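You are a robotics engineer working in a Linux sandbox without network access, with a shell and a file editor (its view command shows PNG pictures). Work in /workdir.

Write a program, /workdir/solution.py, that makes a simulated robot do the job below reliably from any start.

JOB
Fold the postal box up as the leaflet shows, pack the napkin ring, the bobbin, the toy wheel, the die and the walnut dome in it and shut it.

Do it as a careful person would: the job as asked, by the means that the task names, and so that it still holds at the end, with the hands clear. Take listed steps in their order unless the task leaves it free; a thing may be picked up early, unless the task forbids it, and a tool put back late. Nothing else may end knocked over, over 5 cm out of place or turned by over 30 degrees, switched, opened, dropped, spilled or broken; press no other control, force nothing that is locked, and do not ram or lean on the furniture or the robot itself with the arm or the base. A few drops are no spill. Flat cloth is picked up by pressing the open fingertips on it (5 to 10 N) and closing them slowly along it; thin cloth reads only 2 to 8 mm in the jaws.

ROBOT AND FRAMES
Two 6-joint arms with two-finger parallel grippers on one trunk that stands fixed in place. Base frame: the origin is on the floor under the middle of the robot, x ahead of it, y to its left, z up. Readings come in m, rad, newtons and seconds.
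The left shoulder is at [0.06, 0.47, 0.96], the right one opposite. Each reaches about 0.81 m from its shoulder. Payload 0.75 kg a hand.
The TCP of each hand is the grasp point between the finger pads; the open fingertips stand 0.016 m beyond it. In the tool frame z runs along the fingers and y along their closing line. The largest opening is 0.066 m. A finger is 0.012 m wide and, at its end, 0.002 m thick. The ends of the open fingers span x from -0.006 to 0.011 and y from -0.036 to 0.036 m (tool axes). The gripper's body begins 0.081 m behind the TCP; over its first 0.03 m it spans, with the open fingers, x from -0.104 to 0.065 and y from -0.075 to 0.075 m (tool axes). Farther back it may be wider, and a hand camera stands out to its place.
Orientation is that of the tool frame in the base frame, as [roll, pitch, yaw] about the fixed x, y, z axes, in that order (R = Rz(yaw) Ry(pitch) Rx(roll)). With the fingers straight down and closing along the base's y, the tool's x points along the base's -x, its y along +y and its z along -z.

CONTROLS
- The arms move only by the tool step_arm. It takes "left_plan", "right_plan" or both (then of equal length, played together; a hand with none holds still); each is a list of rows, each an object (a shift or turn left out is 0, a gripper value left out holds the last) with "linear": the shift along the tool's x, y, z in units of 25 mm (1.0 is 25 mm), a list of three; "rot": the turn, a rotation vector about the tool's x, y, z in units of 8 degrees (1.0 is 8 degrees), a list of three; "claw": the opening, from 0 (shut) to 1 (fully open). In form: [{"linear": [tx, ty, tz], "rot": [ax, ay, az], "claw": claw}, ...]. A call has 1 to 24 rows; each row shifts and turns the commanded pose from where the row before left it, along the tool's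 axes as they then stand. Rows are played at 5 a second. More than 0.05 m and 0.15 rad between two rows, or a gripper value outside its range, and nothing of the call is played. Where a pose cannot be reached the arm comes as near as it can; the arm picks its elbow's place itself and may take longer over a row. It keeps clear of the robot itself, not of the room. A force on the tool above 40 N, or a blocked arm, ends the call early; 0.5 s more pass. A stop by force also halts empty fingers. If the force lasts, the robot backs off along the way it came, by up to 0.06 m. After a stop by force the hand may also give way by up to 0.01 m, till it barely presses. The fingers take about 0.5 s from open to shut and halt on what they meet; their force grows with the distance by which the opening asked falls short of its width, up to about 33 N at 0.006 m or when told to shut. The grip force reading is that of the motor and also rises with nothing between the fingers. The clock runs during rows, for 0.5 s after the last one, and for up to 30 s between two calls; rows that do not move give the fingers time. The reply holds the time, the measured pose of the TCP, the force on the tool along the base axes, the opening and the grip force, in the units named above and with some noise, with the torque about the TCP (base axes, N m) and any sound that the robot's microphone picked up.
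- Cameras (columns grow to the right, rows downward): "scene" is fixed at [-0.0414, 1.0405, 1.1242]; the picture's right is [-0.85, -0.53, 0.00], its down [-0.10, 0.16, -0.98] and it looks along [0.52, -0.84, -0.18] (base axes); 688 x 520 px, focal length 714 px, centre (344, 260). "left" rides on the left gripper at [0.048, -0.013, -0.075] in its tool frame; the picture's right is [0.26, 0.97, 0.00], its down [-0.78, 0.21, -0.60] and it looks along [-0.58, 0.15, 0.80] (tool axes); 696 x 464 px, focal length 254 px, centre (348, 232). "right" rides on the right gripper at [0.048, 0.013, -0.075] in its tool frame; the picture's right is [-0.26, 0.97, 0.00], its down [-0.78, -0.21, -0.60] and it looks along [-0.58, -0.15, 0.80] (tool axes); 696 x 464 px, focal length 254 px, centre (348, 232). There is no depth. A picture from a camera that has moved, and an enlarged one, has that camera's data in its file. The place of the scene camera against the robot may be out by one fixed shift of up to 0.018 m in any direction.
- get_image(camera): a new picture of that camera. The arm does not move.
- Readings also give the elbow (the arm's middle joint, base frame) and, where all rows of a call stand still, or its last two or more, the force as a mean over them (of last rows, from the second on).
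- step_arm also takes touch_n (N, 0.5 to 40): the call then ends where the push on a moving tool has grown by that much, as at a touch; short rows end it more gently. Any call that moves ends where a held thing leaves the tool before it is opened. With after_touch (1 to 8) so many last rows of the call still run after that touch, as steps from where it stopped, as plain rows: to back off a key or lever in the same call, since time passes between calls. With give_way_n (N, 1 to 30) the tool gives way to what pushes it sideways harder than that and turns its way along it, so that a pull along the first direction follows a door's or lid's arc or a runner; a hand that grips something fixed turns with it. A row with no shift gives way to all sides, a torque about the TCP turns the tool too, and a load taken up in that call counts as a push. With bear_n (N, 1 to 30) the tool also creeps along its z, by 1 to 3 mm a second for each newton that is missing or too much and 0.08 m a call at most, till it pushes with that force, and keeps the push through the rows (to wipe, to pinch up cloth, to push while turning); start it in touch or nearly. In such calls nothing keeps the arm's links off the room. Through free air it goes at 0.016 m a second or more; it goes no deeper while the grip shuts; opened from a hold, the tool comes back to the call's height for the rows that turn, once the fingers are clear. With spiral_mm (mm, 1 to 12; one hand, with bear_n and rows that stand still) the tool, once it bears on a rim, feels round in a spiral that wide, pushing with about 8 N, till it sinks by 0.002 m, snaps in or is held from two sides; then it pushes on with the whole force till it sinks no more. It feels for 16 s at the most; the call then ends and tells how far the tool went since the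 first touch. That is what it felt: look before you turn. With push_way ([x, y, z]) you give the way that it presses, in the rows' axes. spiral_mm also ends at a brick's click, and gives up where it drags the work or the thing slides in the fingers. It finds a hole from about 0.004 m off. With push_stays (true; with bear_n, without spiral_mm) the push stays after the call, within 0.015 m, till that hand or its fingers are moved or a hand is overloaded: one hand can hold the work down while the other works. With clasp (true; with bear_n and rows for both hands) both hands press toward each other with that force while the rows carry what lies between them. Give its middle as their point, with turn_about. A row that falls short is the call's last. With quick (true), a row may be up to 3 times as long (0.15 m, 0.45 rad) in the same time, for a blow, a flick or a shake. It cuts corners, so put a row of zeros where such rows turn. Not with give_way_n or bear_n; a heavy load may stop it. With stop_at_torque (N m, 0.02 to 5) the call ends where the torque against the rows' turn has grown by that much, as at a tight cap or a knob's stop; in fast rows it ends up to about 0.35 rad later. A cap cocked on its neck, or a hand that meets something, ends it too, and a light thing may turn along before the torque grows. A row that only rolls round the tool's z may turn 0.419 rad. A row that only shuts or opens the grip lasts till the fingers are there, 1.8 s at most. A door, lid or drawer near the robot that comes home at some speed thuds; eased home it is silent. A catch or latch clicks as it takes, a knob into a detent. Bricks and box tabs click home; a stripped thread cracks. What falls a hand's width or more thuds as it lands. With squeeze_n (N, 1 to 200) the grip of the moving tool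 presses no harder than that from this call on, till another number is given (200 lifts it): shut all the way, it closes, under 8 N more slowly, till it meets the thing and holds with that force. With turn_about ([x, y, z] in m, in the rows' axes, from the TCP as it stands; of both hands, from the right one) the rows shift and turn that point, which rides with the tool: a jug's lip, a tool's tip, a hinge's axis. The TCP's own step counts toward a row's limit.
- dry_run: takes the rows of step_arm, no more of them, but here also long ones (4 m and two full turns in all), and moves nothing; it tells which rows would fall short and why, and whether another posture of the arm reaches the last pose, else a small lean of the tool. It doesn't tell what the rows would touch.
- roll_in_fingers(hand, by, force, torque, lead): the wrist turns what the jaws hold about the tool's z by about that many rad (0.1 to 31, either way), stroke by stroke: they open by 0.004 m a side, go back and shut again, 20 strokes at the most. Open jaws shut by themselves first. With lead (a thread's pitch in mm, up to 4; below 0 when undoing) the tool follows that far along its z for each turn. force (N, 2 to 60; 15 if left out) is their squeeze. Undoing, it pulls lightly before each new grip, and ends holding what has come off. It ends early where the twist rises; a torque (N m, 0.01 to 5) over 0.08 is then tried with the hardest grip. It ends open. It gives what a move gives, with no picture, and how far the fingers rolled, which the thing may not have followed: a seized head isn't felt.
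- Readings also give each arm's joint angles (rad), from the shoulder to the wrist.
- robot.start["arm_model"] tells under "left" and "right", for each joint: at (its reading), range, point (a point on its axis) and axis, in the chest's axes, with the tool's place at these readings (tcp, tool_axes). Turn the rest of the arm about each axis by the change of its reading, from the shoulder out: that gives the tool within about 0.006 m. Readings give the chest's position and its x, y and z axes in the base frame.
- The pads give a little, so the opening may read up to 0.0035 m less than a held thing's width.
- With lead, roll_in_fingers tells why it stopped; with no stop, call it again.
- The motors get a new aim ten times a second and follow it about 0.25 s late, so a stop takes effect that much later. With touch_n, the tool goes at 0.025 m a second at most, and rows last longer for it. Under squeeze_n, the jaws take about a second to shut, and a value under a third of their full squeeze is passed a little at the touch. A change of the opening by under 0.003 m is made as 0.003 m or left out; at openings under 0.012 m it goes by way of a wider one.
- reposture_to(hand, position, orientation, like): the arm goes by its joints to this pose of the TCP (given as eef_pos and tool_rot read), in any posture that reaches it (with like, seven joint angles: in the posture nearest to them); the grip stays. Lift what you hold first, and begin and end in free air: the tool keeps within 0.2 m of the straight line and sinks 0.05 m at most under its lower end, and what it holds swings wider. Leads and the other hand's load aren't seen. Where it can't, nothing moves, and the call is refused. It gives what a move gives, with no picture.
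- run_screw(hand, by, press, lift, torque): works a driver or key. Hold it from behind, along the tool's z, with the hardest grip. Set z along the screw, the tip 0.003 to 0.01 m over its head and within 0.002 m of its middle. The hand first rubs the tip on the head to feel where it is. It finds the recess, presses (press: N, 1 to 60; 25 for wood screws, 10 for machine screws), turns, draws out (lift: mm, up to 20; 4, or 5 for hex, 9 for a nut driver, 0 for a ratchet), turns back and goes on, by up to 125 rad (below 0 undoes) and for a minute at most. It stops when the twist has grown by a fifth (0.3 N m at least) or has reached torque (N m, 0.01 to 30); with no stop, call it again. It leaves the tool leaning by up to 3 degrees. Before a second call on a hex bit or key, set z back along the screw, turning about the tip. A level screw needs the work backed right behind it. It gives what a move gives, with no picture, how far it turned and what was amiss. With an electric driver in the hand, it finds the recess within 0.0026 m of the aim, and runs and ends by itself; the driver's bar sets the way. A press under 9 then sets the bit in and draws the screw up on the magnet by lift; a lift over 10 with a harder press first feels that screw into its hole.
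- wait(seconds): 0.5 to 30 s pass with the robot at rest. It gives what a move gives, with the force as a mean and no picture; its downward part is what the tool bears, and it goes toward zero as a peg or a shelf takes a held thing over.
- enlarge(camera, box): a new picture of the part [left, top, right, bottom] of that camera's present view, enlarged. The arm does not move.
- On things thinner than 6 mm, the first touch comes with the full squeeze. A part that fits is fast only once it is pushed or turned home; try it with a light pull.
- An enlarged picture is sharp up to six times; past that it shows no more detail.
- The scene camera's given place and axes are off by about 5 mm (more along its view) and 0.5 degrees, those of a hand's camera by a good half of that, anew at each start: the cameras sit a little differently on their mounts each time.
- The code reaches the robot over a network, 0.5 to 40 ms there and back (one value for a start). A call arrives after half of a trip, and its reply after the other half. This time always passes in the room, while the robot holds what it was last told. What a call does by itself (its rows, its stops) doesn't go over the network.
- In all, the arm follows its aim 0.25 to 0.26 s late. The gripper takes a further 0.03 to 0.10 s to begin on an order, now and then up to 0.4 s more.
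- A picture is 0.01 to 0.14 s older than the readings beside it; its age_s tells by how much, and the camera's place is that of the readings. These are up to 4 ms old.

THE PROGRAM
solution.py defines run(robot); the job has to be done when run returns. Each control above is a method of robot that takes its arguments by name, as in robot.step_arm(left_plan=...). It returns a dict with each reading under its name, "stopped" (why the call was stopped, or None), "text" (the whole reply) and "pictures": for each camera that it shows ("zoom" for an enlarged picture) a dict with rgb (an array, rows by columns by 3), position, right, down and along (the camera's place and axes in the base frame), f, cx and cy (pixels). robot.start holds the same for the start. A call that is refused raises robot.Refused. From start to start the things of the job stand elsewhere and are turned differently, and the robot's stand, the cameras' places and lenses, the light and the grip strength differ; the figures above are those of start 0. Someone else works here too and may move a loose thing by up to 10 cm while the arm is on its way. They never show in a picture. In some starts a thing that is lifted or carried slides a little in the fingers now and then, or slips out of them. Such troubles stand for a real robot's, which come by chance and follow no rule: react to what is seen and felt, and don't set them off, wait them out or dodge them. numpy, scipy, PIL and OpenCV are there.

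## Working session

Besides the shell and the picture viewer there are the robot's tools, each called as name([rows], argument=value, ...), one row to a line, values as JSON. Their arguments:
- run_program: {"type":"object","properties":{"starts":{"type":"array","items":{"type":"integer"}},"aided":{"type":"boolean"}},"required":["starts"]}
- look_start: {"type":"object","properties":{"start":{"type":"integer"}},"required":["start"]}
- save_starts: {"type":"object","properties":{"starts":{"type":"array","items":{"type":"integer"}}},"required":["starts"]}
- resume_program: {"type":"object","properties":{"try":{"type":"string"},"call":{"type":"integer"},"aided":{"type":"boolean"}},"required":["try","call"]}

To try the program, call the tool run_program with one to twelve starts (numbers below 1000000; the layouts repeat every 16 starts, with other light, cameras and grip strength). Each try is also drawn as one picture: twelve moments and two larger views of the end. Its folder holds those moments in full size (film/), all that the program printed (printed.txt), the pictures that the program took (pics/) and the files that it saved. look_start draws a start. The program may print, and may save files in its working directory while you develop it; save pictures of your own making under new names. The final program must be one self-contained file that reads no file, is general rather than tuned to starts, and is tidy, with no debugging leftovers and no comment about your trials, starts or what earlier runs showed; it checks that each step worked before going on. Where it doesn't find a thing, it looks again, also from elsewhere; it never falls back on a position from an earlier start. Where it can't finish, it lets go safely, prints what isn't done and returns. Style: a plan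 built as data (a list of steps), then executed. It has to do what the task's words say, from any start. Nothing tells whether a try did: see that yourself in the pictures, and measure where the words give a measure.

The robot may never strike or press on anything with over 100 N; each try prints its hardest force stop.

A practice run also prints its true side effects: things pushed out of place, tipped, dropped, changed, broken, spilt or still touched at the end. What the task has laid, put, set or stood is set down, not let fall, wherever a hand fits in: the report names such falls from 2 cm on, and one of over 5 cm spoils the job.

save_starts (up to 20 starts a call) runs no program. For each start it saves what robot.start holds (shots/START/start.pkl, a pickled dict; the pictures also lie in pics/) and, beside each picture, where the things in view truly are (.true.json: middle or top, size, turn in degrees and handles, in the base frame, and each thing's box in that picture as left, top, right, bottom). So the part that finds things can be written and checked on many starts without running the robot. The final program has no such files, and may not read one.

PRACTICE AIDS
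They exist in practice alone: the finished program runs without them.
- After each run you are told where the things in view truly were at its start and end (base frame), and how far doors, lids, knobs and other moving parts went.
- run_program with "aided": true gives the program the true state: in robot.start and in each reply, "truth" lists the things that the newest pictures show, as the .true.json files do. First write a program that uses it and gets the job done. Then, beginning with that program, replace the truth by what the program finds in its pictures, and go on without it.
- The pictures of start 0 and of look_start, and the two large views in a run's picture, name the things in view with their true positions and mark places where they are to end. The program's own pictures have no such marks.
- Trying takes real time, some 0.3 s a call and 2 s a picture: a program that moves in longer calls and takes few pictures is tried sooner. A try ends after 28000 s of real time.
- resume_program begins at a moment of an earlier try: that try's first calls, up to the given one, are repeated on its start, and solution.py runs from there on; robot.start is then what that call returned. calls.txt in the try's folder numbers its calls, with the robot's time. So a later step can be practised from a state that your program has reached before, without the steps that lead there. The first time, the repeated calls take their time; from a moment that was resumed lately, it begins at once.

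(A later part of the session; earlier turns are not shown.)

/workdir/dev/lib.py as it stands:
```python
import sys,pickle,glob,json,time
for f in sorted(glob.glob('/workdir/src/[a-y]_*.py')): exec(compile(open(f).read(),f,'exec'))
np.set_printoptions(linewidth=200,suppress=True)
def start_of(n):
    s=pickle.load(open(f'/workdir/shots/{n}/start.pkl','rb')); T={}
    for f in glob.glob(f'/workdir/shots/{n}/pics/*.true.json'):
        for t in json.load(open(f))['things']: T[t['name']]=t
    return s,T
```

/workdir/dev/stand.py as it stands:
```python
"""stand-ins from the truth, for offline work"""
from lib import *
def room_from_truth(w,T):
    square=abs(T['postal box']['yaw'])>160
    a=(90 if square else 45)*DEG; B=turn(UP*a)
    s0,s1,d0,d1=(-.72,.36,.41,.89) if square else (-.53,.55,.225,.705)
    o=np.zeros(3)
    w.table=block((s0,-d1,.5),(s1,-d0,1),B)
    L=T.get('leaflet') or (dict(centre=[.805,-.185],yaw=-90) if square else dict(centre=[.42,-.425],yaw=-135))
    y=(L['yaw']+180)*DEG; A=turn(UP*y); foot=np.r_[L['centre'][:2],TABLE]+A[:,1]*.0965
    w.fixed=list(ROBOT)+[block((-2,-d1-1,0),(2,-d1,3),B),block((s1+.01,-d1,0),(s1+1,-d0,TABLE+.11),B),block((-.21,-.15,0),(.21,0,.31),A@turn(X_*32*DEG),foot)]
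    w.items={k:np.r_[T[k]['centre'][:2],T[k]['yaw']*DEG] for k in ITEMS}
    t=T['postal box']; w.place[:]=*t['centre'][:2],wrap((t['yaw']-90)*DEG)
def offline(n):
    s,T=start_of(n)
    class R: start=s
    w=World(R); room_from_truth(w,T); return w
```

```bash
cd /workdir; ls; wc -l src/*.py dev/rig.py; cat solution.py
```

```text
dev
pics
runs
shots
solution.py
src
start0
summ.py
    66 src/a_math.py
    94 src/b_card.py
   181 src/c_vision.py
   250 src/d_arm.py
   140 src/e_space.py
   213 src/f_world.py
    44 src/g_survey.py
   237 src/i_fold.py
   321 src/j_two.py
   174 src/k_items.py
   310 src/l_plan.py
    42 src/m_run.py
   105 dev/rig.py
  2177 total
import sys; sys.path.insert(0,'/workdir/dev')
from rig import *
def run(robot):
    w,k=begin(robot,'069_start3',334); go(w,k,14,levels={13:2})
```

```bash
cd /workdir; cat src/a_math.py src/b_card.py
```

```text
import re
from copy import copy
from itertools import product

import cv2
import numpy as np
from scipy.optimize import least_squares
from scipy.spatial import cKDTree
from scipy.spatial.transform import Rotation

MM = 1e-3
DEG = np.pi / 180
X_, Y_, UP = np.eye(3)
TABLE = 0.74                    # height of the table top
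HALF = 1.5 * MM                 # half the thickness of the card


class Failed(Exception):
    """A step could not be carried out."""


def cross(a, b):
    return np.array([a[1] * b[2] - a[2] * b[1], a[2] * b[0] - a[0] * b[2], a[0] * b[1] - a[1] * b[0]])


def skew(v):
    return np.array([[0, -v[2], v[1]], [v[2], 0, -v[0]], [-v[1], v[0], 0]])


def turn(v):
    """Rotation matrix of a rotation vector."""
    angle = np.sqrt(v[0] ** 2 + v[1] ** 2 + v[2] ** 2)
    if angle < 1e-12:
        return np.eye(3)
    k = skew(np.asarray(v) / angle)
    return np.eye(3) + np.sin(angle) * k + (1 - np.cos(angle)) * k @ k


def turn_of(R):
    """Rotation vector of a rotation matrix."""
    return Rotation.from_matrix(R).as_rotvec()


def unit(v):
    v = np.asarray(v, float)
    return v / np.linalg.norm(v)


def wrap(a):
    return (a + np.pi) % (2 * np.pi) - np.pi


def axes(z, y):
    """Tool orientation with the fingers along z, closing as nearly along y as can be."""
    z = unit(z)
    y = unit(y - z * (y @ z))
    return np.column_stack([cross(y, z), y, z])


def inside(poly, pts):
    """Which of the 2D points lie in the polygon."""
    a, b = poly[None], np.roll(poly, -1, 0)[None]
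    x, y = pts[:, 0, None], pts[:, 1, None]
    dy = b[..., 1] - a[..., 1]
    at = a[..., 0] + (y - a[..., 1]) * (b[..., 0] - a[..., 0]) / np.where(dy == 0, 1, dy)
    return (((a[..., 1] > y) != (b[..., 1] > y)) & (x < at)).sum(1) % 2 == 1


# ---------------------------------------------------------------- the blank
# Box frame: origin in the middle of the base, x towards the front wall, y towards the right side.

def make_panels():
    panels = {}

    def add(name, parent, hinge, out, outline, creases):
        out = np.array([*out, 0.0])
        panels[name] = dict(parent=parent, at=np.array([*hinge, 0]) * MM, out=out, axis=cross(out, UP),
                            poly=np.array(outline, float) * MM, creases=creases)

    def both(half):
        return half + [(u, -v) for u, v in half[::-1]]

    def one(half, s):
        return [(u, s * v) for u, v in half]

    add("base", None, (0, 0), (1, 0), both([(86.7, 81.5), (-86.6, 81.5)]), {0, 1, 2, 3})
    for s, side in ((1, "right"), (-1, "left")):
        add(f"{side} side", "base", (0, s * 81.5), (0, s),
            one([(83, 81.5), (83, 124.5), (-83, 124.5), (-83, 81.5)], s), {0, 2, 3})
        add(f"{side} front ear", f"{side} side", (83.2, s * 103.5), (1, 0),
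            one([(83, 84.7), (138.4, 84.7), (138.4, 112.1), (118, 122.4), (83, 122.4)], s), {4})
        add(f"{side} back ear", f"{side} side", (-83.2, s * 103.5), (-1, 0),
            one([(-83, 84.7), (-132.3, 84.7), (-132.3, 112.4), (-112.7, 122.5), (-83, 122.5)], s), {4})
    add("front wall", "base", (86.7, 0), (1, 0), both([(86.7, 81.5), (92, 82.7), (129.5, 82.7)]), {2, 5})
    add("wall top", "front wall", (129.5, 0), (1, 0), both([(129.5, 78.8), (136.5, 78.7)]), {1, 3})
    add("inner wall", "wall top", (136.5, 0), (1, 0),
        both([(136.5, 78.6), (176.4, 75.8), (176.4, 62), (179.4, 60), (179.4, 29), (176.4, 27)]), {11})
    add("back wall", "base", (-86.6, 0), (-1, 0), both([(-86.6, 81.6), (-129.7, 81.6)]), {1, 3})
    add("lid", "back wall", (-129.7, 0), (-1, 0), both([(-129.7, 77.5), (-292.4, 77.5)]), {0, 1, 2, 3})
    for s, side in ((1, "right"), (-1, "left")):
        add(f"{side} lid wing", "lid", (-211, s * 77), (0, s),
            one([(-134.6, 77.5), (-136.1, 84.2), (-140.7, 91.2), (-148, 97.6), (-158.1, 104.6), (-173, 112),
                 (-270.9, 112), (-285.1, 77.5)], s), {7})
    add("lid flap", "lid", (-292.4, 0), (-1, 0), both([(-292.4, 72.7), (-326.4, 59.9)]), {3})
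    return panels


PANELS = make_panels()
NAMES = list(PANELS)
SLOTS = [np.array([(77.6, s * 26.4), (81.8, s * 26.4), (81.8, s * 63), (77.6, s * 63)]) * MM for s in (1, -1)]


def carried_by(name):
    """Indices of the panels that move when this one turns."""
    out = [NAMES.index(name)]
    for other, panel in PANELS.items():
        if panel["parent"] == name:
            out += carried_by(other)
    return out


def make_edge_points(step=3.5 * MM):
    """Points on the cut edges of the flat blank, with their outward normals and panel indices."""
    rows = []
    for k, panel in enumerate(PANELS.values()):
        loops = [(panel["poly"], panel["creases"], 1)] + [(slot, (), -1) for slot in SLOTS if k == 0]
        for poly, creases, sense in loops:
            ahead = np.roll(poly, -1, 0)
            sense *= np.sign((poly[:, 0] * ahead[:, 1] - poly[:, 1] * ahead[:, 0]).sum())
            for i, (a, b) in enumerate(zip(poly, ahead)):
                length = np.linalg.norm(b - a)
                if i in creases or length < 4 * MM:
                    continue
                t, n = (b - a) / length, max(1, round((length - 2 * MM) / step))
                for j in range(n):
                    u, v = a + t * (MM + (length - 2 * MM) * (j + 0.5) / n)
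                    rows.append((u, v, 0, t[1] * sense, -t[0] * sense, 0, k))
    rows = np.array(rows)
    return rows[:, :3], rows[:, 3:6], rows[:, 6].astype(int)


CARRIED = {name: carried_by(name) for name in NAMES}
EDGE_AT, EDGE_OUT, EDGE_PANEL = make_edge_points()


def panel_frames(angles):
    """For each panel, the (R, t) that takes a point of the flat blank to the box frame."""
    frames = {"base": (np.eye(3), np.zeros(3))}
    for name, panel in list(PANELS.items())[1:]:
        R0, t0 = frames[panel["parent"]]
        R = turn(panel["axis"] * angles.get(name, 0.0))
        frames[name] = (R0 @ R, t0 + R0 @ (panel["at"] - R @ panel["at"]))
    return frames


def crease(name, angles):
    """A panel's crease in the box frame: middle, direction of the unfolded panel, its inner normal, axis."""
    panel = PANELS[name]
    R, t = panel_frames(angles)[panel["parent"]]
    return R @ panel["at"] + t, R @ panel["out"], R[:, 2], R @ panel["axis"]
```

```bash
cd /workdir; cat src/i_fold.py
```

```text
# ---------------------------------------------------------------- folding a panel with one hand
# One fingertip pins the card beside the crease while the other takes the panel's edge up and over.
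# Figures here are in mm and degrees.

LEVERS = {"side": 43, "wing": 35, "flap": 34, "inner wall": 43.5, "front wall": 45}


def sin(degrees):
    return np.sin(degrees * DEG)


def cos(degrees):
    return np.cos(degrees * DEG)


def bend(angles, name):
    """How far a panel is folded. The inner wall's two creases count as one."""
    return (angles[name] + (name == "inner wall") * angles["wall top"]) / DEG


def bent(angles, name, degrees):
    if name == "inner wall":
        return {**angles, name: degrees * DEG / 2, "wall top": degrees * DEG / 2}
    return {**angles, name: degrees * DEG}


def springs_back(name, peak):
    """The angle that a panel comes to rest at after being folded so far."""
    return 0.585 * (peak - (28 if name == "inner wall" else 14)) + 3


def jaw_gap(length, angle, pin, tilt):
    """The opening at which the outer finger touches the panel, the inner tip being so far from the crease."""
    along, normal = np.array([cos(angle), sin(angle)]), np.array([sin(angle), -cos(angle)])
    pts = np.r_[np.linspace(0, length, 200)[:, None] * along + 1.5 * normal, [length * along - 1.5 * normal]]
    across, up = ((pts - (-pin, 1.5)) @ [[cos(tilt), -sin(tilt)], [sin(tilt), cos(tilt)]]).T
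    return np.max((across - np.tan(5.5 * DEG) * up)[up >= 0], initial=0)


def following(length, pin, start, first_tilt, tilt):
    """The panel's angle while its edge keeps its place on the tilting finger."""
    up = length * sin(start - first_tilt) + pin * (sin(tilt) - sin(first_tilt))
    return tilt + np.arcsin(np.clip(up / length, -1, 1)) / DEG


def prying(length, pin, start, first_tilt, most):
    """The tilts that lift the edge till closing the fingers can take over."""
    tilts = [first_tilt]
    while tilts[-1] < most and (len(tilts) < 3 or following(length, pin, start, first_tilt, tilts[-1]) - tilts[-1] < 38):
        tilts.append(min(most, tilts[-1] + min(1 + 0.25 * (tilts[-1] - first_tilt), 3)))
    return tilts[1:]


def rolling(length, pin, tilt, angle, end, most):
    """Pairs of tilt and panel angle that roll the panel over."""
    def on_arc(a):
        return np.arctan2(0.6 * length * sin(a), pin + 0.6 * length * cos(a)) / DEG

    top = min(most, on_arc(np.arange(90, 180)).max())
    angles = np.linspace(angle, end, int(max((top - tilt) / 3.5, (end - angle) / 7)) + 2)[1:]
    ramp = tilt + (top - tilt) * np.minimum((angles - angle) / max(min(end, top + 65) - angle, 25), 1)
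    return np.column_stack([np.where(angles > 125, np.minimum(ramp, on_arc(angles)), ramp), angles])


class Jaws:
    """Poses of a hand that closes across a crease. Places are given outwards and upwards from the crease."""

    def __init__(self, name, angles, along, flip, lean):
        two = name == "inner wall"
        at, self.out, self.up, self.axis = crease("wall top" if two else name, angles)
        self.at = at + (self.axis * along + self.out * 3.5 * two) * MM
        self.flip, self.lean = flip, lean

    def inner(self, tilt, opening, out, up=None):
        T = turn(self.axis * tilt * DEG)
        R = axes(T @ -self.up, self.flip * (T @ self.out)) @ turn(Y_ * self.lean * DEG)
        up = (1.5 + max(0, 2 * sin(tilt)) if up is None else up) + 4.8 * abs(sin(self.lean))
        return self.at + (self.out * out + self.up * up) * MM - R @ (TIP - Y_ * self.flip * opening * MM / 2), R, opening * MM

    def outer(self, tilt, opening, out, up=-1.5):
        return self.inner(tilt, opening, out - opening * cos(tilt), up - opening * sin(tilt))

    def landed(self, world, arm):
        """The same jaws at the place along the crease where the hand has come down."""
        jaws = copy(self)
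        jaws.at = self.at + self.axis * ((world.point_in_box(arm.tip()) - self.at) @ self.axis)
        return jaws

    def tip(self, world, arm, finger):
        """Where the inner (-1) or outer (1) fingertip is."""
        at = (world.point_in_box(arm.tip(finger * self.flip)) - self.at) / MM
        return at @ self.out, at @ self.up - 4.8 * abs(sin(self.lean))


class Fold:
    """One stroke, repeated if need be, that leaves a panel resting at no less than an angle."""

    tries = 4

    def __init__(self, name, least, aim=None):
        self.name, self.least, self.aim = name, least, aim or least + 8
        self.length = next(length for kind, length in LEVERS.items() if kind in name)
        self.what = f"fold the {name} to {least} degrees"
        self.extra = 0.0                                        # what the last stroke fell short by
        self.squeeze = 17 + (43 - min(self.length, 43)) / 4     # too little drops the edge, too much slides the card

    def done(self, world):
        return bend(world.angles, self.name) >= self.least

    def result(self, angles):
        return bent(angles, self.name, max(self.aim, bend(angles, self.name)))

    def reach(self, start):
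        """Where the outer tip comes down, the opening, the first tilt and the angle that the stroke ends at."""
        out = self.length * cos(start) + 4 + 2 * sin(start) + 5 * (self.name == "front wall" and start < 10)
        opening = min(66, out + self.length + 2)
        end = 180 if opening - out > 0.85 * self.length else 135
        if self.least > 75:
            end = min(end, (self.aim + self.extra - springs_back(self.name, 0)) / 0.585 + 4)
        return out, opening, -np.arcsin(3 / opening) / DEG, end

    def ways(self, angles):
        start = bend(angles, self.name)
        out, opening, first, end = self.reach(start)
        pin, ways = opening - out, []
        others = panel_solids(angles, 8 * MM, [NAMES[k] for k in CARRIED[self.name]])
        near = panel_solids(angles, 3 * MM, [NAMES[k] for k in CARRIED[self.name]] + ["wall top", "inner wall"])
        tilts = (27,) if self.name == "front wall" else (44, 39, 34) if start < 50 else (35, 30)
        places = (0,) if "wall" in self.name else (0, 25, -25)
        for most, along, flip, lean in product(tilts, places, (1, -1), (0, 10, -10, 20, -20, 30, -30)):
            jaws = Jaws(self.name, angles, along, flip, lean)
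            last = 35 if self.name == "front wall" else min(end, most + 90)
            poses = [jaws.outer(first, opening, out, 60), jaws.outer(first, opening, out),
                     jaws.inner(most * 0.6, opening - 10, -pin), jaws.inner(most, jaw_gap(self.length, last, pin, most), -pin)]
            cost = (abs(lean) / 40) ** 2 + abs(along) / 250 + (tilts[0] - most) / 35
            way = Way(poses, cost, [jaws.at, jaws.at - jaws.out * pin * MM], jaws=jaws, most=most)
            if way.room(others, near) > 0:
                ways.append(way)
        return ways

    def do(self, world, way):
        arm, jaws, length = world.arms[way.hand], way.jaws, self.length
        out, opening, tilt, end = self.reach(bend(world.angles, self.name))
        world.travel(arm.hand, world.to_base(jaws.outer(tilt, opening, out, 60)))
        world.look(arm.hand, [self.name])
        start = angle = bend(world.angles, self.name)
        if self.done(world):
            return
        out, opening, tilt, end = self.reach(start)
        landing = world.to_base((jaws.at + jaws.out * out * MM, np.eye(3)))[0]
        under = 4 * (start < 10 and distance(landing, [world.table]) > 14 * MM)     # beyond the table's edge
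        tilt -= np.arcsin(under / opening) / DEG
        finger = -jaws.flip * (1 if under else 0.4)
        pose = world.to_base(jaws.outer(tilt, opening, out, -1.5 - under))
        arm.move([raised(pose, 12 * MM)], free=True)
        arm.settle(*raised(pose, 9 * MM)[:2], tries=1)
        arm.move([pose], step=3 * MM, rest=0)
        arm.bear(pose, 11, finger, (1,))
        jaws, opening = jaws.landed(world, arm), arm.width / MM
        pin = -jaws.tip(world, arm, -1)[0]
        note(world, arm, "touch")
        pose, arm.opening = world.to_base(jaws.inner(tilt, opening, -pin)), arm.width
        if start - tilt < 38:
            pose = world.to_base(jaws.inner(tilt, min(opening - 3.1, jaw_gap(length, start, pin, tilt) + 1), -pin))
            arm.press([pose], 11, finger, squeeze_n=8)
            arm.boost = min(arm.boost, 3)
        arm.bear(pose, 26 if start - tilt < 38 else 20, finger, (0.8, 1))
        note(world, arm, "down")
        pin = -jaws.tip(world, arm, -1)[0]
        inner = -pin
        if start - tilt < 38:
            tilt, angle, inner = self.pry(world, arm, jaws, start, tilt, pin, way.most)
        if angle - tilt > 33 and self.name != "front wall":
            tilt, angle = self.roll(world, arm, jaws, tilt, angle, pin, inner, end, way.most)
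        opening, inner = min(66, arm.width / MM + 8), jaws.tip(world, arm, -1)[0]
        arm.opening = arm.width + MM
        arm.press([world.to_base(jaws.inner(tilt, opening, inner))], 12, -jaws.flip)
        arm.move([world.to_base(jaws.inner(tilt, opening, inner, 10)), world.to_base(jaws.inner(0, 66, inner, 60))],
                 step=10 * MM, spin=5 * DEG)
        world.angles = bent(world.angles, self.name, max(start, springs_back(self.name, angle)))
        world.disturbed()
        was = world.to_base((jaws.at, np.eye(3)))[0]
        world.inspect(arm.hand, [self.name])
        if angle < 45:
            self.squeeze += 3 if (world.point_in_box(was) - jaws.at) @ jaws.out < 3 * MM else -2
        if start > 50:
            self.extra = np.clip(self.extra + self.aim - bend(world.angles, self.name), 0, 12)

    def pry(self, world, arm, jaws, start, first, pin, most):
        """Pinch the edge lightly and tilt the hand about the inner tip."""
        def gap(t):
            return jaw_gap(self.length, following(self.length, pin, start, first, t), pin, t)

        squeeze, tilt = self.squeeze - 0.3 * (start - first), first
        arm.grip((gap(first) - 10) * MM, squeeze_n=squeeze)
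        for _ in range(3):
            if arm.squeeze < 0.6 * squeeze:
                arm.grip(arm.opening)
        inner, inwards = jaws.tip(world, arm, -1)[0], -box_frame(world.place)[1] @ jaws.out
        tilts = prying(self.length, pin, start, first, most)
        for part in np.array_split(tilts, max(1, len(tilts) // 3)):
            off = arm.width / MM - gap(tilt)
            shut = min(arm.opening, (gap(part[-1]) + off - 6) * MM)
            shut = arm.opening if arm.opening - shut < 0.1 * MM else min(shut, arm.opening - 3.1 * MM)
            arm.play([(arm.joints_for(*world.to_base(jaws.inner(t, gap(t) + off, inner))[:2]), shut, 28, -jaws.flip,
                       inwards * np.interp(t - first, (0, 3, 8, 28), (0, 6, 6, 4))) for t in part],
                     squeeze_n=max(4, squeeze - 0.5 * max(0, part.mean() - 8)))
            arm.adapt(28)
            tilt = part[-1]
            note(world, arm, f"pry {tilt:.0f} {gap(tilt) + off:.1f}", 2)
            if arm.width / MM - gap(tilt) - off < -4:
                break
        return tilt, following(self.length, pin, start, first, tilt), inner

    def roll(self, world, arm, jaws, tilt, angle, pin, inner, end, most):
        """Close the fingers to take the panel over, then let it come back slowly."""
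        def at(t, a, tight=1.5):
            gap = min(66, jaw_gap(self.length, a, pin, t))
            return *world.to_base(jaws.inner(t, gap - tight / 2, inner))[:2], max(gap - tight, 0) * MM

        angles = np.arange(angle, max(end, angle + 1))
        angle = angles[np.argmin([abs(jaw_gap(self.length, a, pin, tilt) - arm.width / MM) for a in angles])]
        arm.opening, path, passed = arm.width, rolling(self.length, pin, tilt, angle, max(end, angle + 1), most), []
        for part in np.array_split(path, (len(path) + 3) // 4):
            arm.press([at(*step) for step in part], 21, -jaws.flip, squeeze_n=12, spin=5 * DEG)
            passed += list(part)
            note(world, arm, f"roll {part[-1][0]:.0f} {part[-1][1]:.0f} {arm.opening / MM:.1f}", 2)
            if arm.width - arm.opening > 5 * MM:
                break
        peak, arm.opening = passed[-1][1], arm.width
        loose = max(max(t for t, _ in passed) + 35, springs_back(self.name, peak) + 8)
        back = [step for step in passed[::-1] if step[1] > loose][1::2]
        back.append((back[-1][0] if back else passed[-1][0], min(loose, peak)))
        arm.press([at(*step, 0) for step in back], 15, -jaws.flip, spin=6 * DEG, step=8 * MM)
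        return back[-1][0], peak
```

```bash
cd /workdir; cat src/j_two.py
```

```text
# ---------------------------------------------------------------- steps for two hands
# The card springs back harder than the box is heavy, so one hand pins the box while the other works.

def pins(spots, solids, for_fingers):
    """Ways to pin the box with shut fingertips at one of these points (mm)."""
    ways = []
    for spot, lean, side, yaw in product(spots, (0, 12, 22, 32, 41), range(0, 360, 30), range(0, 360, 90)):
        if lean or side < 90:
            at = np.array(spot) * MM + UP * 4.8 * MM * sin(lean)
            pose = tool_at(at, leaning(lean * DEG, level(side * DEG)), level((side + yaw) * DEG), 0, 4 * MM)
            way = Way([raised(pose, 0.06), pose], (lean / 60) ** 2, [at * [1, 1, 0]])
            if way.room(solids, for_fingers) > 0:
                ways.append(way)
    return ways


def pin(world, way, force, shove=np.zeros(3)):
    arm = world.arms[way.hand]
    world.travel(arm.hand, world.to_base(way.pose(0)))
    world.look(arm.hand)
    pose = world.to_base(way.pose(1))
    arm.move([raised(pose, 10 * MM)], step=12 * MM, free=True)
    arm.settle(*raised(pose, 7 * MM)[:2], tries=1)
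    arm.move([pose], step=4 * MM, rest=0)
    arm.bear(pose, force)
    note(world, arm, "pin")
    if arm.force[2] < 0.5 * force or arm.pose()[0][2] < pose[0][2] - 8 * MM:
        raise Failed("the box is not pinned")


def unpin(world, way):
    """Lift the pinning hand and draw it away from the other."""
    arm, other = world.arms[way.hand], world.arms[HANDS[way.hand == "left"]]
    p, R = arm.pose(arm.goal)
    away = unit(unit((p - other.pose()[0]) * [1, 1, 0]) + 0.5 * unit((shoulder(arm.hand) - p) * [1, 1, 0]))
    arm.move([(p + UP * 0.015, R), (p + UP * 0.06 + away * 0.02, R), (p + UP * 0.075 + away * 0.07, R)], step=20 * MM)


class Ear:
    """Take an ear by its faces and swing it in about its upright crease, far enough to stay."""

    tries = 3
    GRIP = 36, 24                                               # from the crease and from the base

    def __init__(self, name):
        self.name, self.side = name, name.split()[0] + " side"
        self.what = f"turn the {name} in"

    def done(self, world):
        return bend(world.angles, self.name) > 68

    def result(self, angles):
        return bent(angles, self.name, 80)

    def pose(self, flip, lean, side, angle, lift=0.0, opening=0.0):
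        u, v = 1 if "front" in self.name else -1, 1 if "right" in self.name else -1
        E, t = panel_frames({self.side: side * DEG, self.name: angle * DEG})[self.name]
        R = turn(unit(cross(E @ (u, 0, 0), UP)) * lean * DEG) @ axes(E @ (0, -v, 0), flip * E[:, 2])
        at = E @ (u * (83.2 + self.GRIP[0]), v * (81.5 + self.GRIP[1]), 0) * MM + t
        return at - R @ TIP + UP * lift * MM, R, opening * MM

    def ways(self, angles):
        start, corner = bend(angles, self.name), PANELS[self.name]["at"]
        spots = [spot for spot in ((160, 55, 1.5), (160, -55, 1.5), (40, 0, 1.5), (-170, 0, 1.5), (-270, 0, 1.5))
                 if np.linalg.norm(np.array(spot) * MM - corner) > 0.14]
        holders, ways = pins(spots, panel_solids(angles, 8 * MM), panel_solids(angles, 4 * MM)), []
        for *grip, role in product((1, -1), (0, 10, -10), ("front", "back")):
            way = Way([self.pose(*grip, 87, start, 45, 30), *(self.pose(*grip, 87, a) for a in np.linspace(start, 163, 7)),
                       self.pose(*grip, 87, 92, 50, 24)], abs(grip[1]) / 100, [corner * [0.8, 0.65, 0]], grip=grip)
            ways.append(way.held_by(role, holders))
        return ways

    def do(self, world, way):
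        arm = world.arms[way.hand]

        def at(*figures):
            return world.to_base(self.pose(*way.grip, *figures))

        world.travel(arm.hand, at(bend(world.angles, self.side), bend(world.angles, self.name), 45, 30))
        pin(world, way.holder, 20)
        world.look(arm.hand, [self.side, self.name])
        rest, start = bend(world.angles, self.side), bend(world.angles, self.name)
        side = np.clip(rest, 84, 87)
        arm.move([at(rest, start, 22, 30)], free=True)
        arm.move([at(rest, start, 0, 30)], free=True)
        arm.grip(0, squeeze_n=200)
        note(world, arm, "grip")
        if not 0.8 * MM < arm.width < 4.5 * MM:
            raise Failed("the ear is not in the fingers")
        arm.move([at(side, a, 1) for a in np.linspace(start, 163, 23)[1:]], spin=8.3 * DEG, step=12 * MM, rest=0)
        note(world, arm, "over", 2)
        arm.move([at(side, a, 1) for a in np.linspace(163, 92, 10)[1:]], spin=8.3 * DEG, step=10 * MM, rest=0)
        arm.move([at(side, 92, 1, 24)])
        arm.move([at(side, 92, 50, 24)], step=12 * MM)
        unpin(world, way.holder)
        world.angles = self.result(world.angles)
        world.disturbed()
        world.inspect(arm.hand, [self.side, self.name])


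class Lock:
    """Sweep the front wall up with the outer fingertip and roll the inner wall over the ears with the inner."""

    tries = 4
    what = "lock the front wall"
    WALLS = ["front wall", "wall top", "inner wall"]

    def done(self, world):
        return bend(world.angles, "front wall") > 78 and bend(world.angles, "inner wall") > 166

    def result(self, angles):
        return {**angles, **dict.fromkeys([*self.WALLS, "right front ear", "left front ear"], 90 * DEG)}

    @staticmethod
    def path(jaws, start, tilt):
        """Poses that come down, sweep the wall up, hook the inner wall and roll it over."""
        def hooked(angle, height):
            inner = np.array([-5 - 26 * sin(angle) + 1.5 * cos(angle), 43 + 26 * cos(angle) + 1.5 * sin(angle)])
            across, rise = (1, height) - inner
            return jaws.outer(max(np.arctan2(rise, across) / DEG, tilt), np.hypot(across, rise), 1, height)

        first = max(3, start - 18)
        clear = 34 * cos(first) + 19, max(4, 34 * sin(first))
        sweep = np.linspace(first, 90, 13)
        return ([jaws.outer(tilt, 66, clear[0] + 4, clear[1] + 46), jaws.outer(tilt, 66, *clear)],
                [jaws.outer(tilt, 66, 34 * cos(a) + sin(a), 34 * sin(a) + 1.5 * cos(a)) for a in sweep], sweep,
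                [jaws.outer(tilt, 42, 1, 34)] + [hooked(a, 34) for a in (62, 75, 88, 100)],
                [hooked(a, h) for a, h in ((112, 30), (124, 26), (136, 22), (148, 19), (160, 17), (172, 15.5))])

    def ways(self, angles):
        solids = panel_solids(angles, 8 * MM)
        holders = pins([(0, 0, 1.5), (-20, 0, 1.5)], solids, panel_solids(angles, 4 * MM))
        ways = []
        for tilt, flip, lean in product((-45, -37), (1, -1), range(-36, 37, 9)):
            jaws = Jaws("front wall", angles, 0, flip, lean)
            down, sweep, _, hook, roll = self.path(jaws, bend(angles, "front wall"), tilt)
            way = Way([*down, sweep[0], sweep[-1], hook[-1], roll[2], roll[-1], raised(roll[-1], 0.06)],
                      (lean / 50) ** 2 + (tilt + 45) / 40, [jaws.at], jaws=jaws, tilt=tilt)
            if way.room(solids) > 0:
                ways.append(way.held_by("front", holders, 5))
        return ways

    def do(self, world, way):
        arm, jaws = world.arms[way.hand], way.jaws

        def path():
            down, sweep, angles, hook, roll = self.path(jaws, bend(world.angles, "front wall"), way.tilt)
            return [[world.to_base(pose) for pose in part] for part in (down, sweep, hook, roll)], angles

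        world.travel(arm.hand, path()[0][0][0])
        pin(world, way.holder, 25)
        world.look(arm.hand, self.WALLS)
        (down, sweep, hook, roll), angles = path()
        inwards = -box_frame(world.place)[1] @ jaws.out
        arm.move([raised(down[1], 8 * MM)], free=True)
        arm.move([down[1]], free=True)
        arm.push(sweep, [10 * min(1, k / 3) * (inwards * sin(a) + UP * cos(a)) for k, a in enumerate(angles)], jaws.flip)
        note(world, arm, "swept", 2)
        arm.insist(sweep[-1], 10 * inwards, jaws.flip)
        note(world, arm, "upright", 2)
        arm.push(hook, [np.interp(k, (1, 4), (10, 3)) * inwards - np.interp(k, (1, 4), (0, 10)) * UP
                        for k in range(len(hook))], 0, squeeze_n=200)
        note(world, arm, "hooked", 2)
        unpin(world, way.holder)
        for k, pose in enumerate(roll):
            arm.push([pose], [np.interp(k, (0, 5), (10, 4)) * -UP], 0)
            note(world, arm, "rolled", 2)
        arm.grip(0)
        note(world, arm, "squeezed", 2)
        arm.grip(26 * MM)
        p, R = arm.pose()
        arm.move([(p + UP * 0.085, R)], step=12 * MM)
        world.angles = self.result(world.angles)
        world.disturbed(8 * MM, 3 * DEG)
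        world.inspect(arm.hand, self.WALLS)
        world.rest(way.holder.hand)


class Lift:
    """Take the lid by its flap and lift it till its end stays off the table."""

    tries = 3
    what = "lift the lid"

    def done(self, world):
        return bend(world.angles, "back wall") > 15

    def result(self, angles):
        return {**angles, "back wall": 24 * DEG}

    @staticmethod
    def pose(angles, back, along, flip, lean, out=15.0, opening=0.0):
        lag = np.interp(back, (20, 50), (0, 14))
        E, t = panel_frames({**angles, "back wall": back * DEG})["lid flap"]
        at = E @ (-292.4 - out, along, 0) * MM + t
        R = turn(Y_ * -lag * DEG) @ axes(E[:, 0], flip * E[:, 2]) @ turn(Y_ * lean * DEG)
        return at - R @ TIP, R, opening * MM

    def ways(self, angles):
        solids, start = panel_solids(angles, 8 * MM), bend(angles, "back wall")
        holders, ways = pins([(0, 0, 1.5), (25, 0, 1.5)], solids, panel_solids(angles, 4 * MM)), []
        for top, along, flip, lean in product((50, 42), (0, 25, -25), (1, -1), (0, 12, -12, 24, -24)):
            grip = along, flip, lean
            way = Way([self.pose(angles, start, *grip, 65, 30), *(self.pose(angles, b, *grip) for b in (start, 25, top)),
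                       self.pose(angles, 25, *grip, 65, 30)],
                      (lean / 45) ** 2 + abs(along) / 200 + (50 - top) / 40, [(-0.08, 0, 0)], grip=grip, top=top)
            if way.room(solids) > 0:
                ways.append(way.held_by("back", holders))
        return ways

    def do(self, world, way):
        arm = world.arms[way.hand]

        def at(back, *more):
            return world.to_base(self.pose(world.angles, back, *way.grip, *more))

        start = bend(world.angles, "back wall")
        world.travel(arm.hand, at(start, 65, 30))
        pin(world, way.holder, 20)
        world.look(arm.hand, ["lid flap"])
        arm.move([at(start, 42, 30)], free=True)
        arm.move([at(start, 15, 30)], free=True)
        arm.grip(0, squeeze_n=200)
        note(world, arm, "grip", 2)
        if not 0.8 * MM < arm.width < 4.5 * MM:
            raise Failed("the flap is not in the fingers")
        arm.move([at(back) for back in np.linspace(start, way.top, 14)[1:]], step=15 * MM)
        note(world, arm, "top", 2)
        rest = springs_back("back wall", way.top - 4)
        arm.move([at(back) for back in np.linspace(way.top, rest, 6)[1:]], step=20 * MM)
        arm.grip(30 * MM)
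        arm.move([at(rest, 65, 30)], step=12 * MM)
        unpin(world, way.holder)
        world.angles = {**world.angles, "back wall": rest * DEG}
        world.disturbed()
        world.inspect(arm.hand, ["back wall", "lid", "lid flap"])


class Swing:
    """Push the lid from behind with shut fingertips: till the back wall stands, or on till the box is shut."""

    tries = 3

    def __init__(self, shut):
        self.shut = shut
        self.what = "shut the lid" if shut else "raise the back wall"

    def done(self, world):
        back, lid = bend(world.angles, "back wall"), bend(world.angles, "lid")
        return back + lid > 174 if self.shut else back > 38

    def result(self, angles):
        return {**angles, "back wall": (90 if self.shut else 46) * DEG, "lid": 90 * DEG * self.shut}

    @staticmethod
    def pose(back, lid, flip, side, lean, off=0.0):
        """The pose that holds the lid at these angles, or stays so many mm behind it."""
        E, t = panel_frames({"back wall": back * DEG, "lid": lid * DEG})["lid"]
        lean = np.interp(back + lid, (90, 180), (lean, 8))
        slope = min(lean - (11.5 if flip < 0 else 20), 90 - back - lid)
        at = E @ (-292.4, 0, -1.5) * MM + t + (28 * np.array([sin(slope), 0, -cos(slope)]) - off * X_) * MM
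        R = turn(X_ * side * DEG) @ axes(leaning(lean * DEG, -X_), flip * Y_)
        return at - R @ (TIP - X_ * flip * 4.8 * MM * np.interp(back + lid, (150, 180), (1, 0))), R, 6 * MM

    def course(self, angles):
        """The back wall's and the lid's angles along the way."""
        back, lid = bend(angles, "back wall"), bend(angles, "lid")
        rising = np.linspace((back, lid), (88, max(lid, 11) + 30 * (lid > 20)), int((88 - back) / 5) + 2)
        return np.vstack([rising, np.linspace(rising[-1], (88, 92), 17)[1:]]) if self.shut else rising

    def ways(self, angles):
        course, solids, ways = self.course(angles), panel_solids(angles, 6 * MM), []
        held = course[course.sum(1) <= 136]
        passed = [solid for back, lid in held[::-4] for solid in panel_solids(
            {**angles, "back wall": back * DEG, "lid": lid * DEG}, 10 * MM)]
        spots = [(83.2, v, 44.5) for v in (0, 35, -35)] if self.shut else [(0, 0, 1.5), (25, 0, 1.5)]
        holders = pins(spots, passed, panel_solids(angles, 4 * MM, Lock.WALLS + NAMES[1:7] if self.shut else ()))
        for flip, side, lean in product((1, -1), (0, 15, -15, 28, -28), (34, 24, 14)[self.shut:][:2]):
            hand = flip, side, lean
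            first = self.pose(*course[0], *hand, 15)
            poses = [raised(first, 0.05), first, *(self.pose(*step, *hand) for step in held[::-4][::-1])]
            upto = len(poses)
            poses += [self.pose(*step, *hand) for step in course[len(held):][::-4][::-1]]
            cost = (side / 55) ** 2 + (lean < (20 if self.shut else 30)) * 0.15 + (flip > 0) * 0.1
            way = Way(poses, cost, [(-0.08, 0, 0), (0.08, 0, 0)], figures=hand)
            if way.room(solids) > 0:
                ways.append(way.held_by("back", holders, upto))
        return ways

    def do(self, world, way):
        arm = world.arms[way.hand]

        def at(step, off=0.0):
            return world.to_base(self.pose(*step, *way.figures, off))

        world.travel(arm.hand, raised(at(self.course(world.angles)[0], 15), 0.05))
        pin(world, way.holder, 22)
        world.look(arm.hand, ["back wall", "lid"])
        course = self.course(world.angles)
        held, free = course[course.sum(1) <= 136], course[course.sum(1) > 136]
        arm.move([at(course[0], 15)], step=10 * MM, free=True)
        for part in np.array_split(held, 3):
            arm.move([at(step) for step in part], step=18 * MM, rest=0)
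            note(world, arm, f"swing {part[-1].round()}", 2)
        if self.shut:
            unpin(world, way.holder)
            for part in np.array_split(free, 4):
                arm.move([at(step) for step in part], step=10 * MM, rest=0)
                note(world, arm, f"swing {part[-1].round()}", 2)
            arm.bear(at((88, 92)), 14)
            note(world, arm, "pressed", 2)
            arm.move([raised(at((88, 92)), 0.09)])
        else:
            back = np.linspace(held[-1], (44, 0), 9)[1:]
            arm.move([at(step) for step in back] + [at(back[-1], 15), raised(at(back[-1], 15), 0.05)], step=20 * MM)
            unpin(world, way.holder)
        world.angles = self.result(world.angles)
        world.disturbed()
        world.inspect(arm.hand, ["back wall", "lid"])
```

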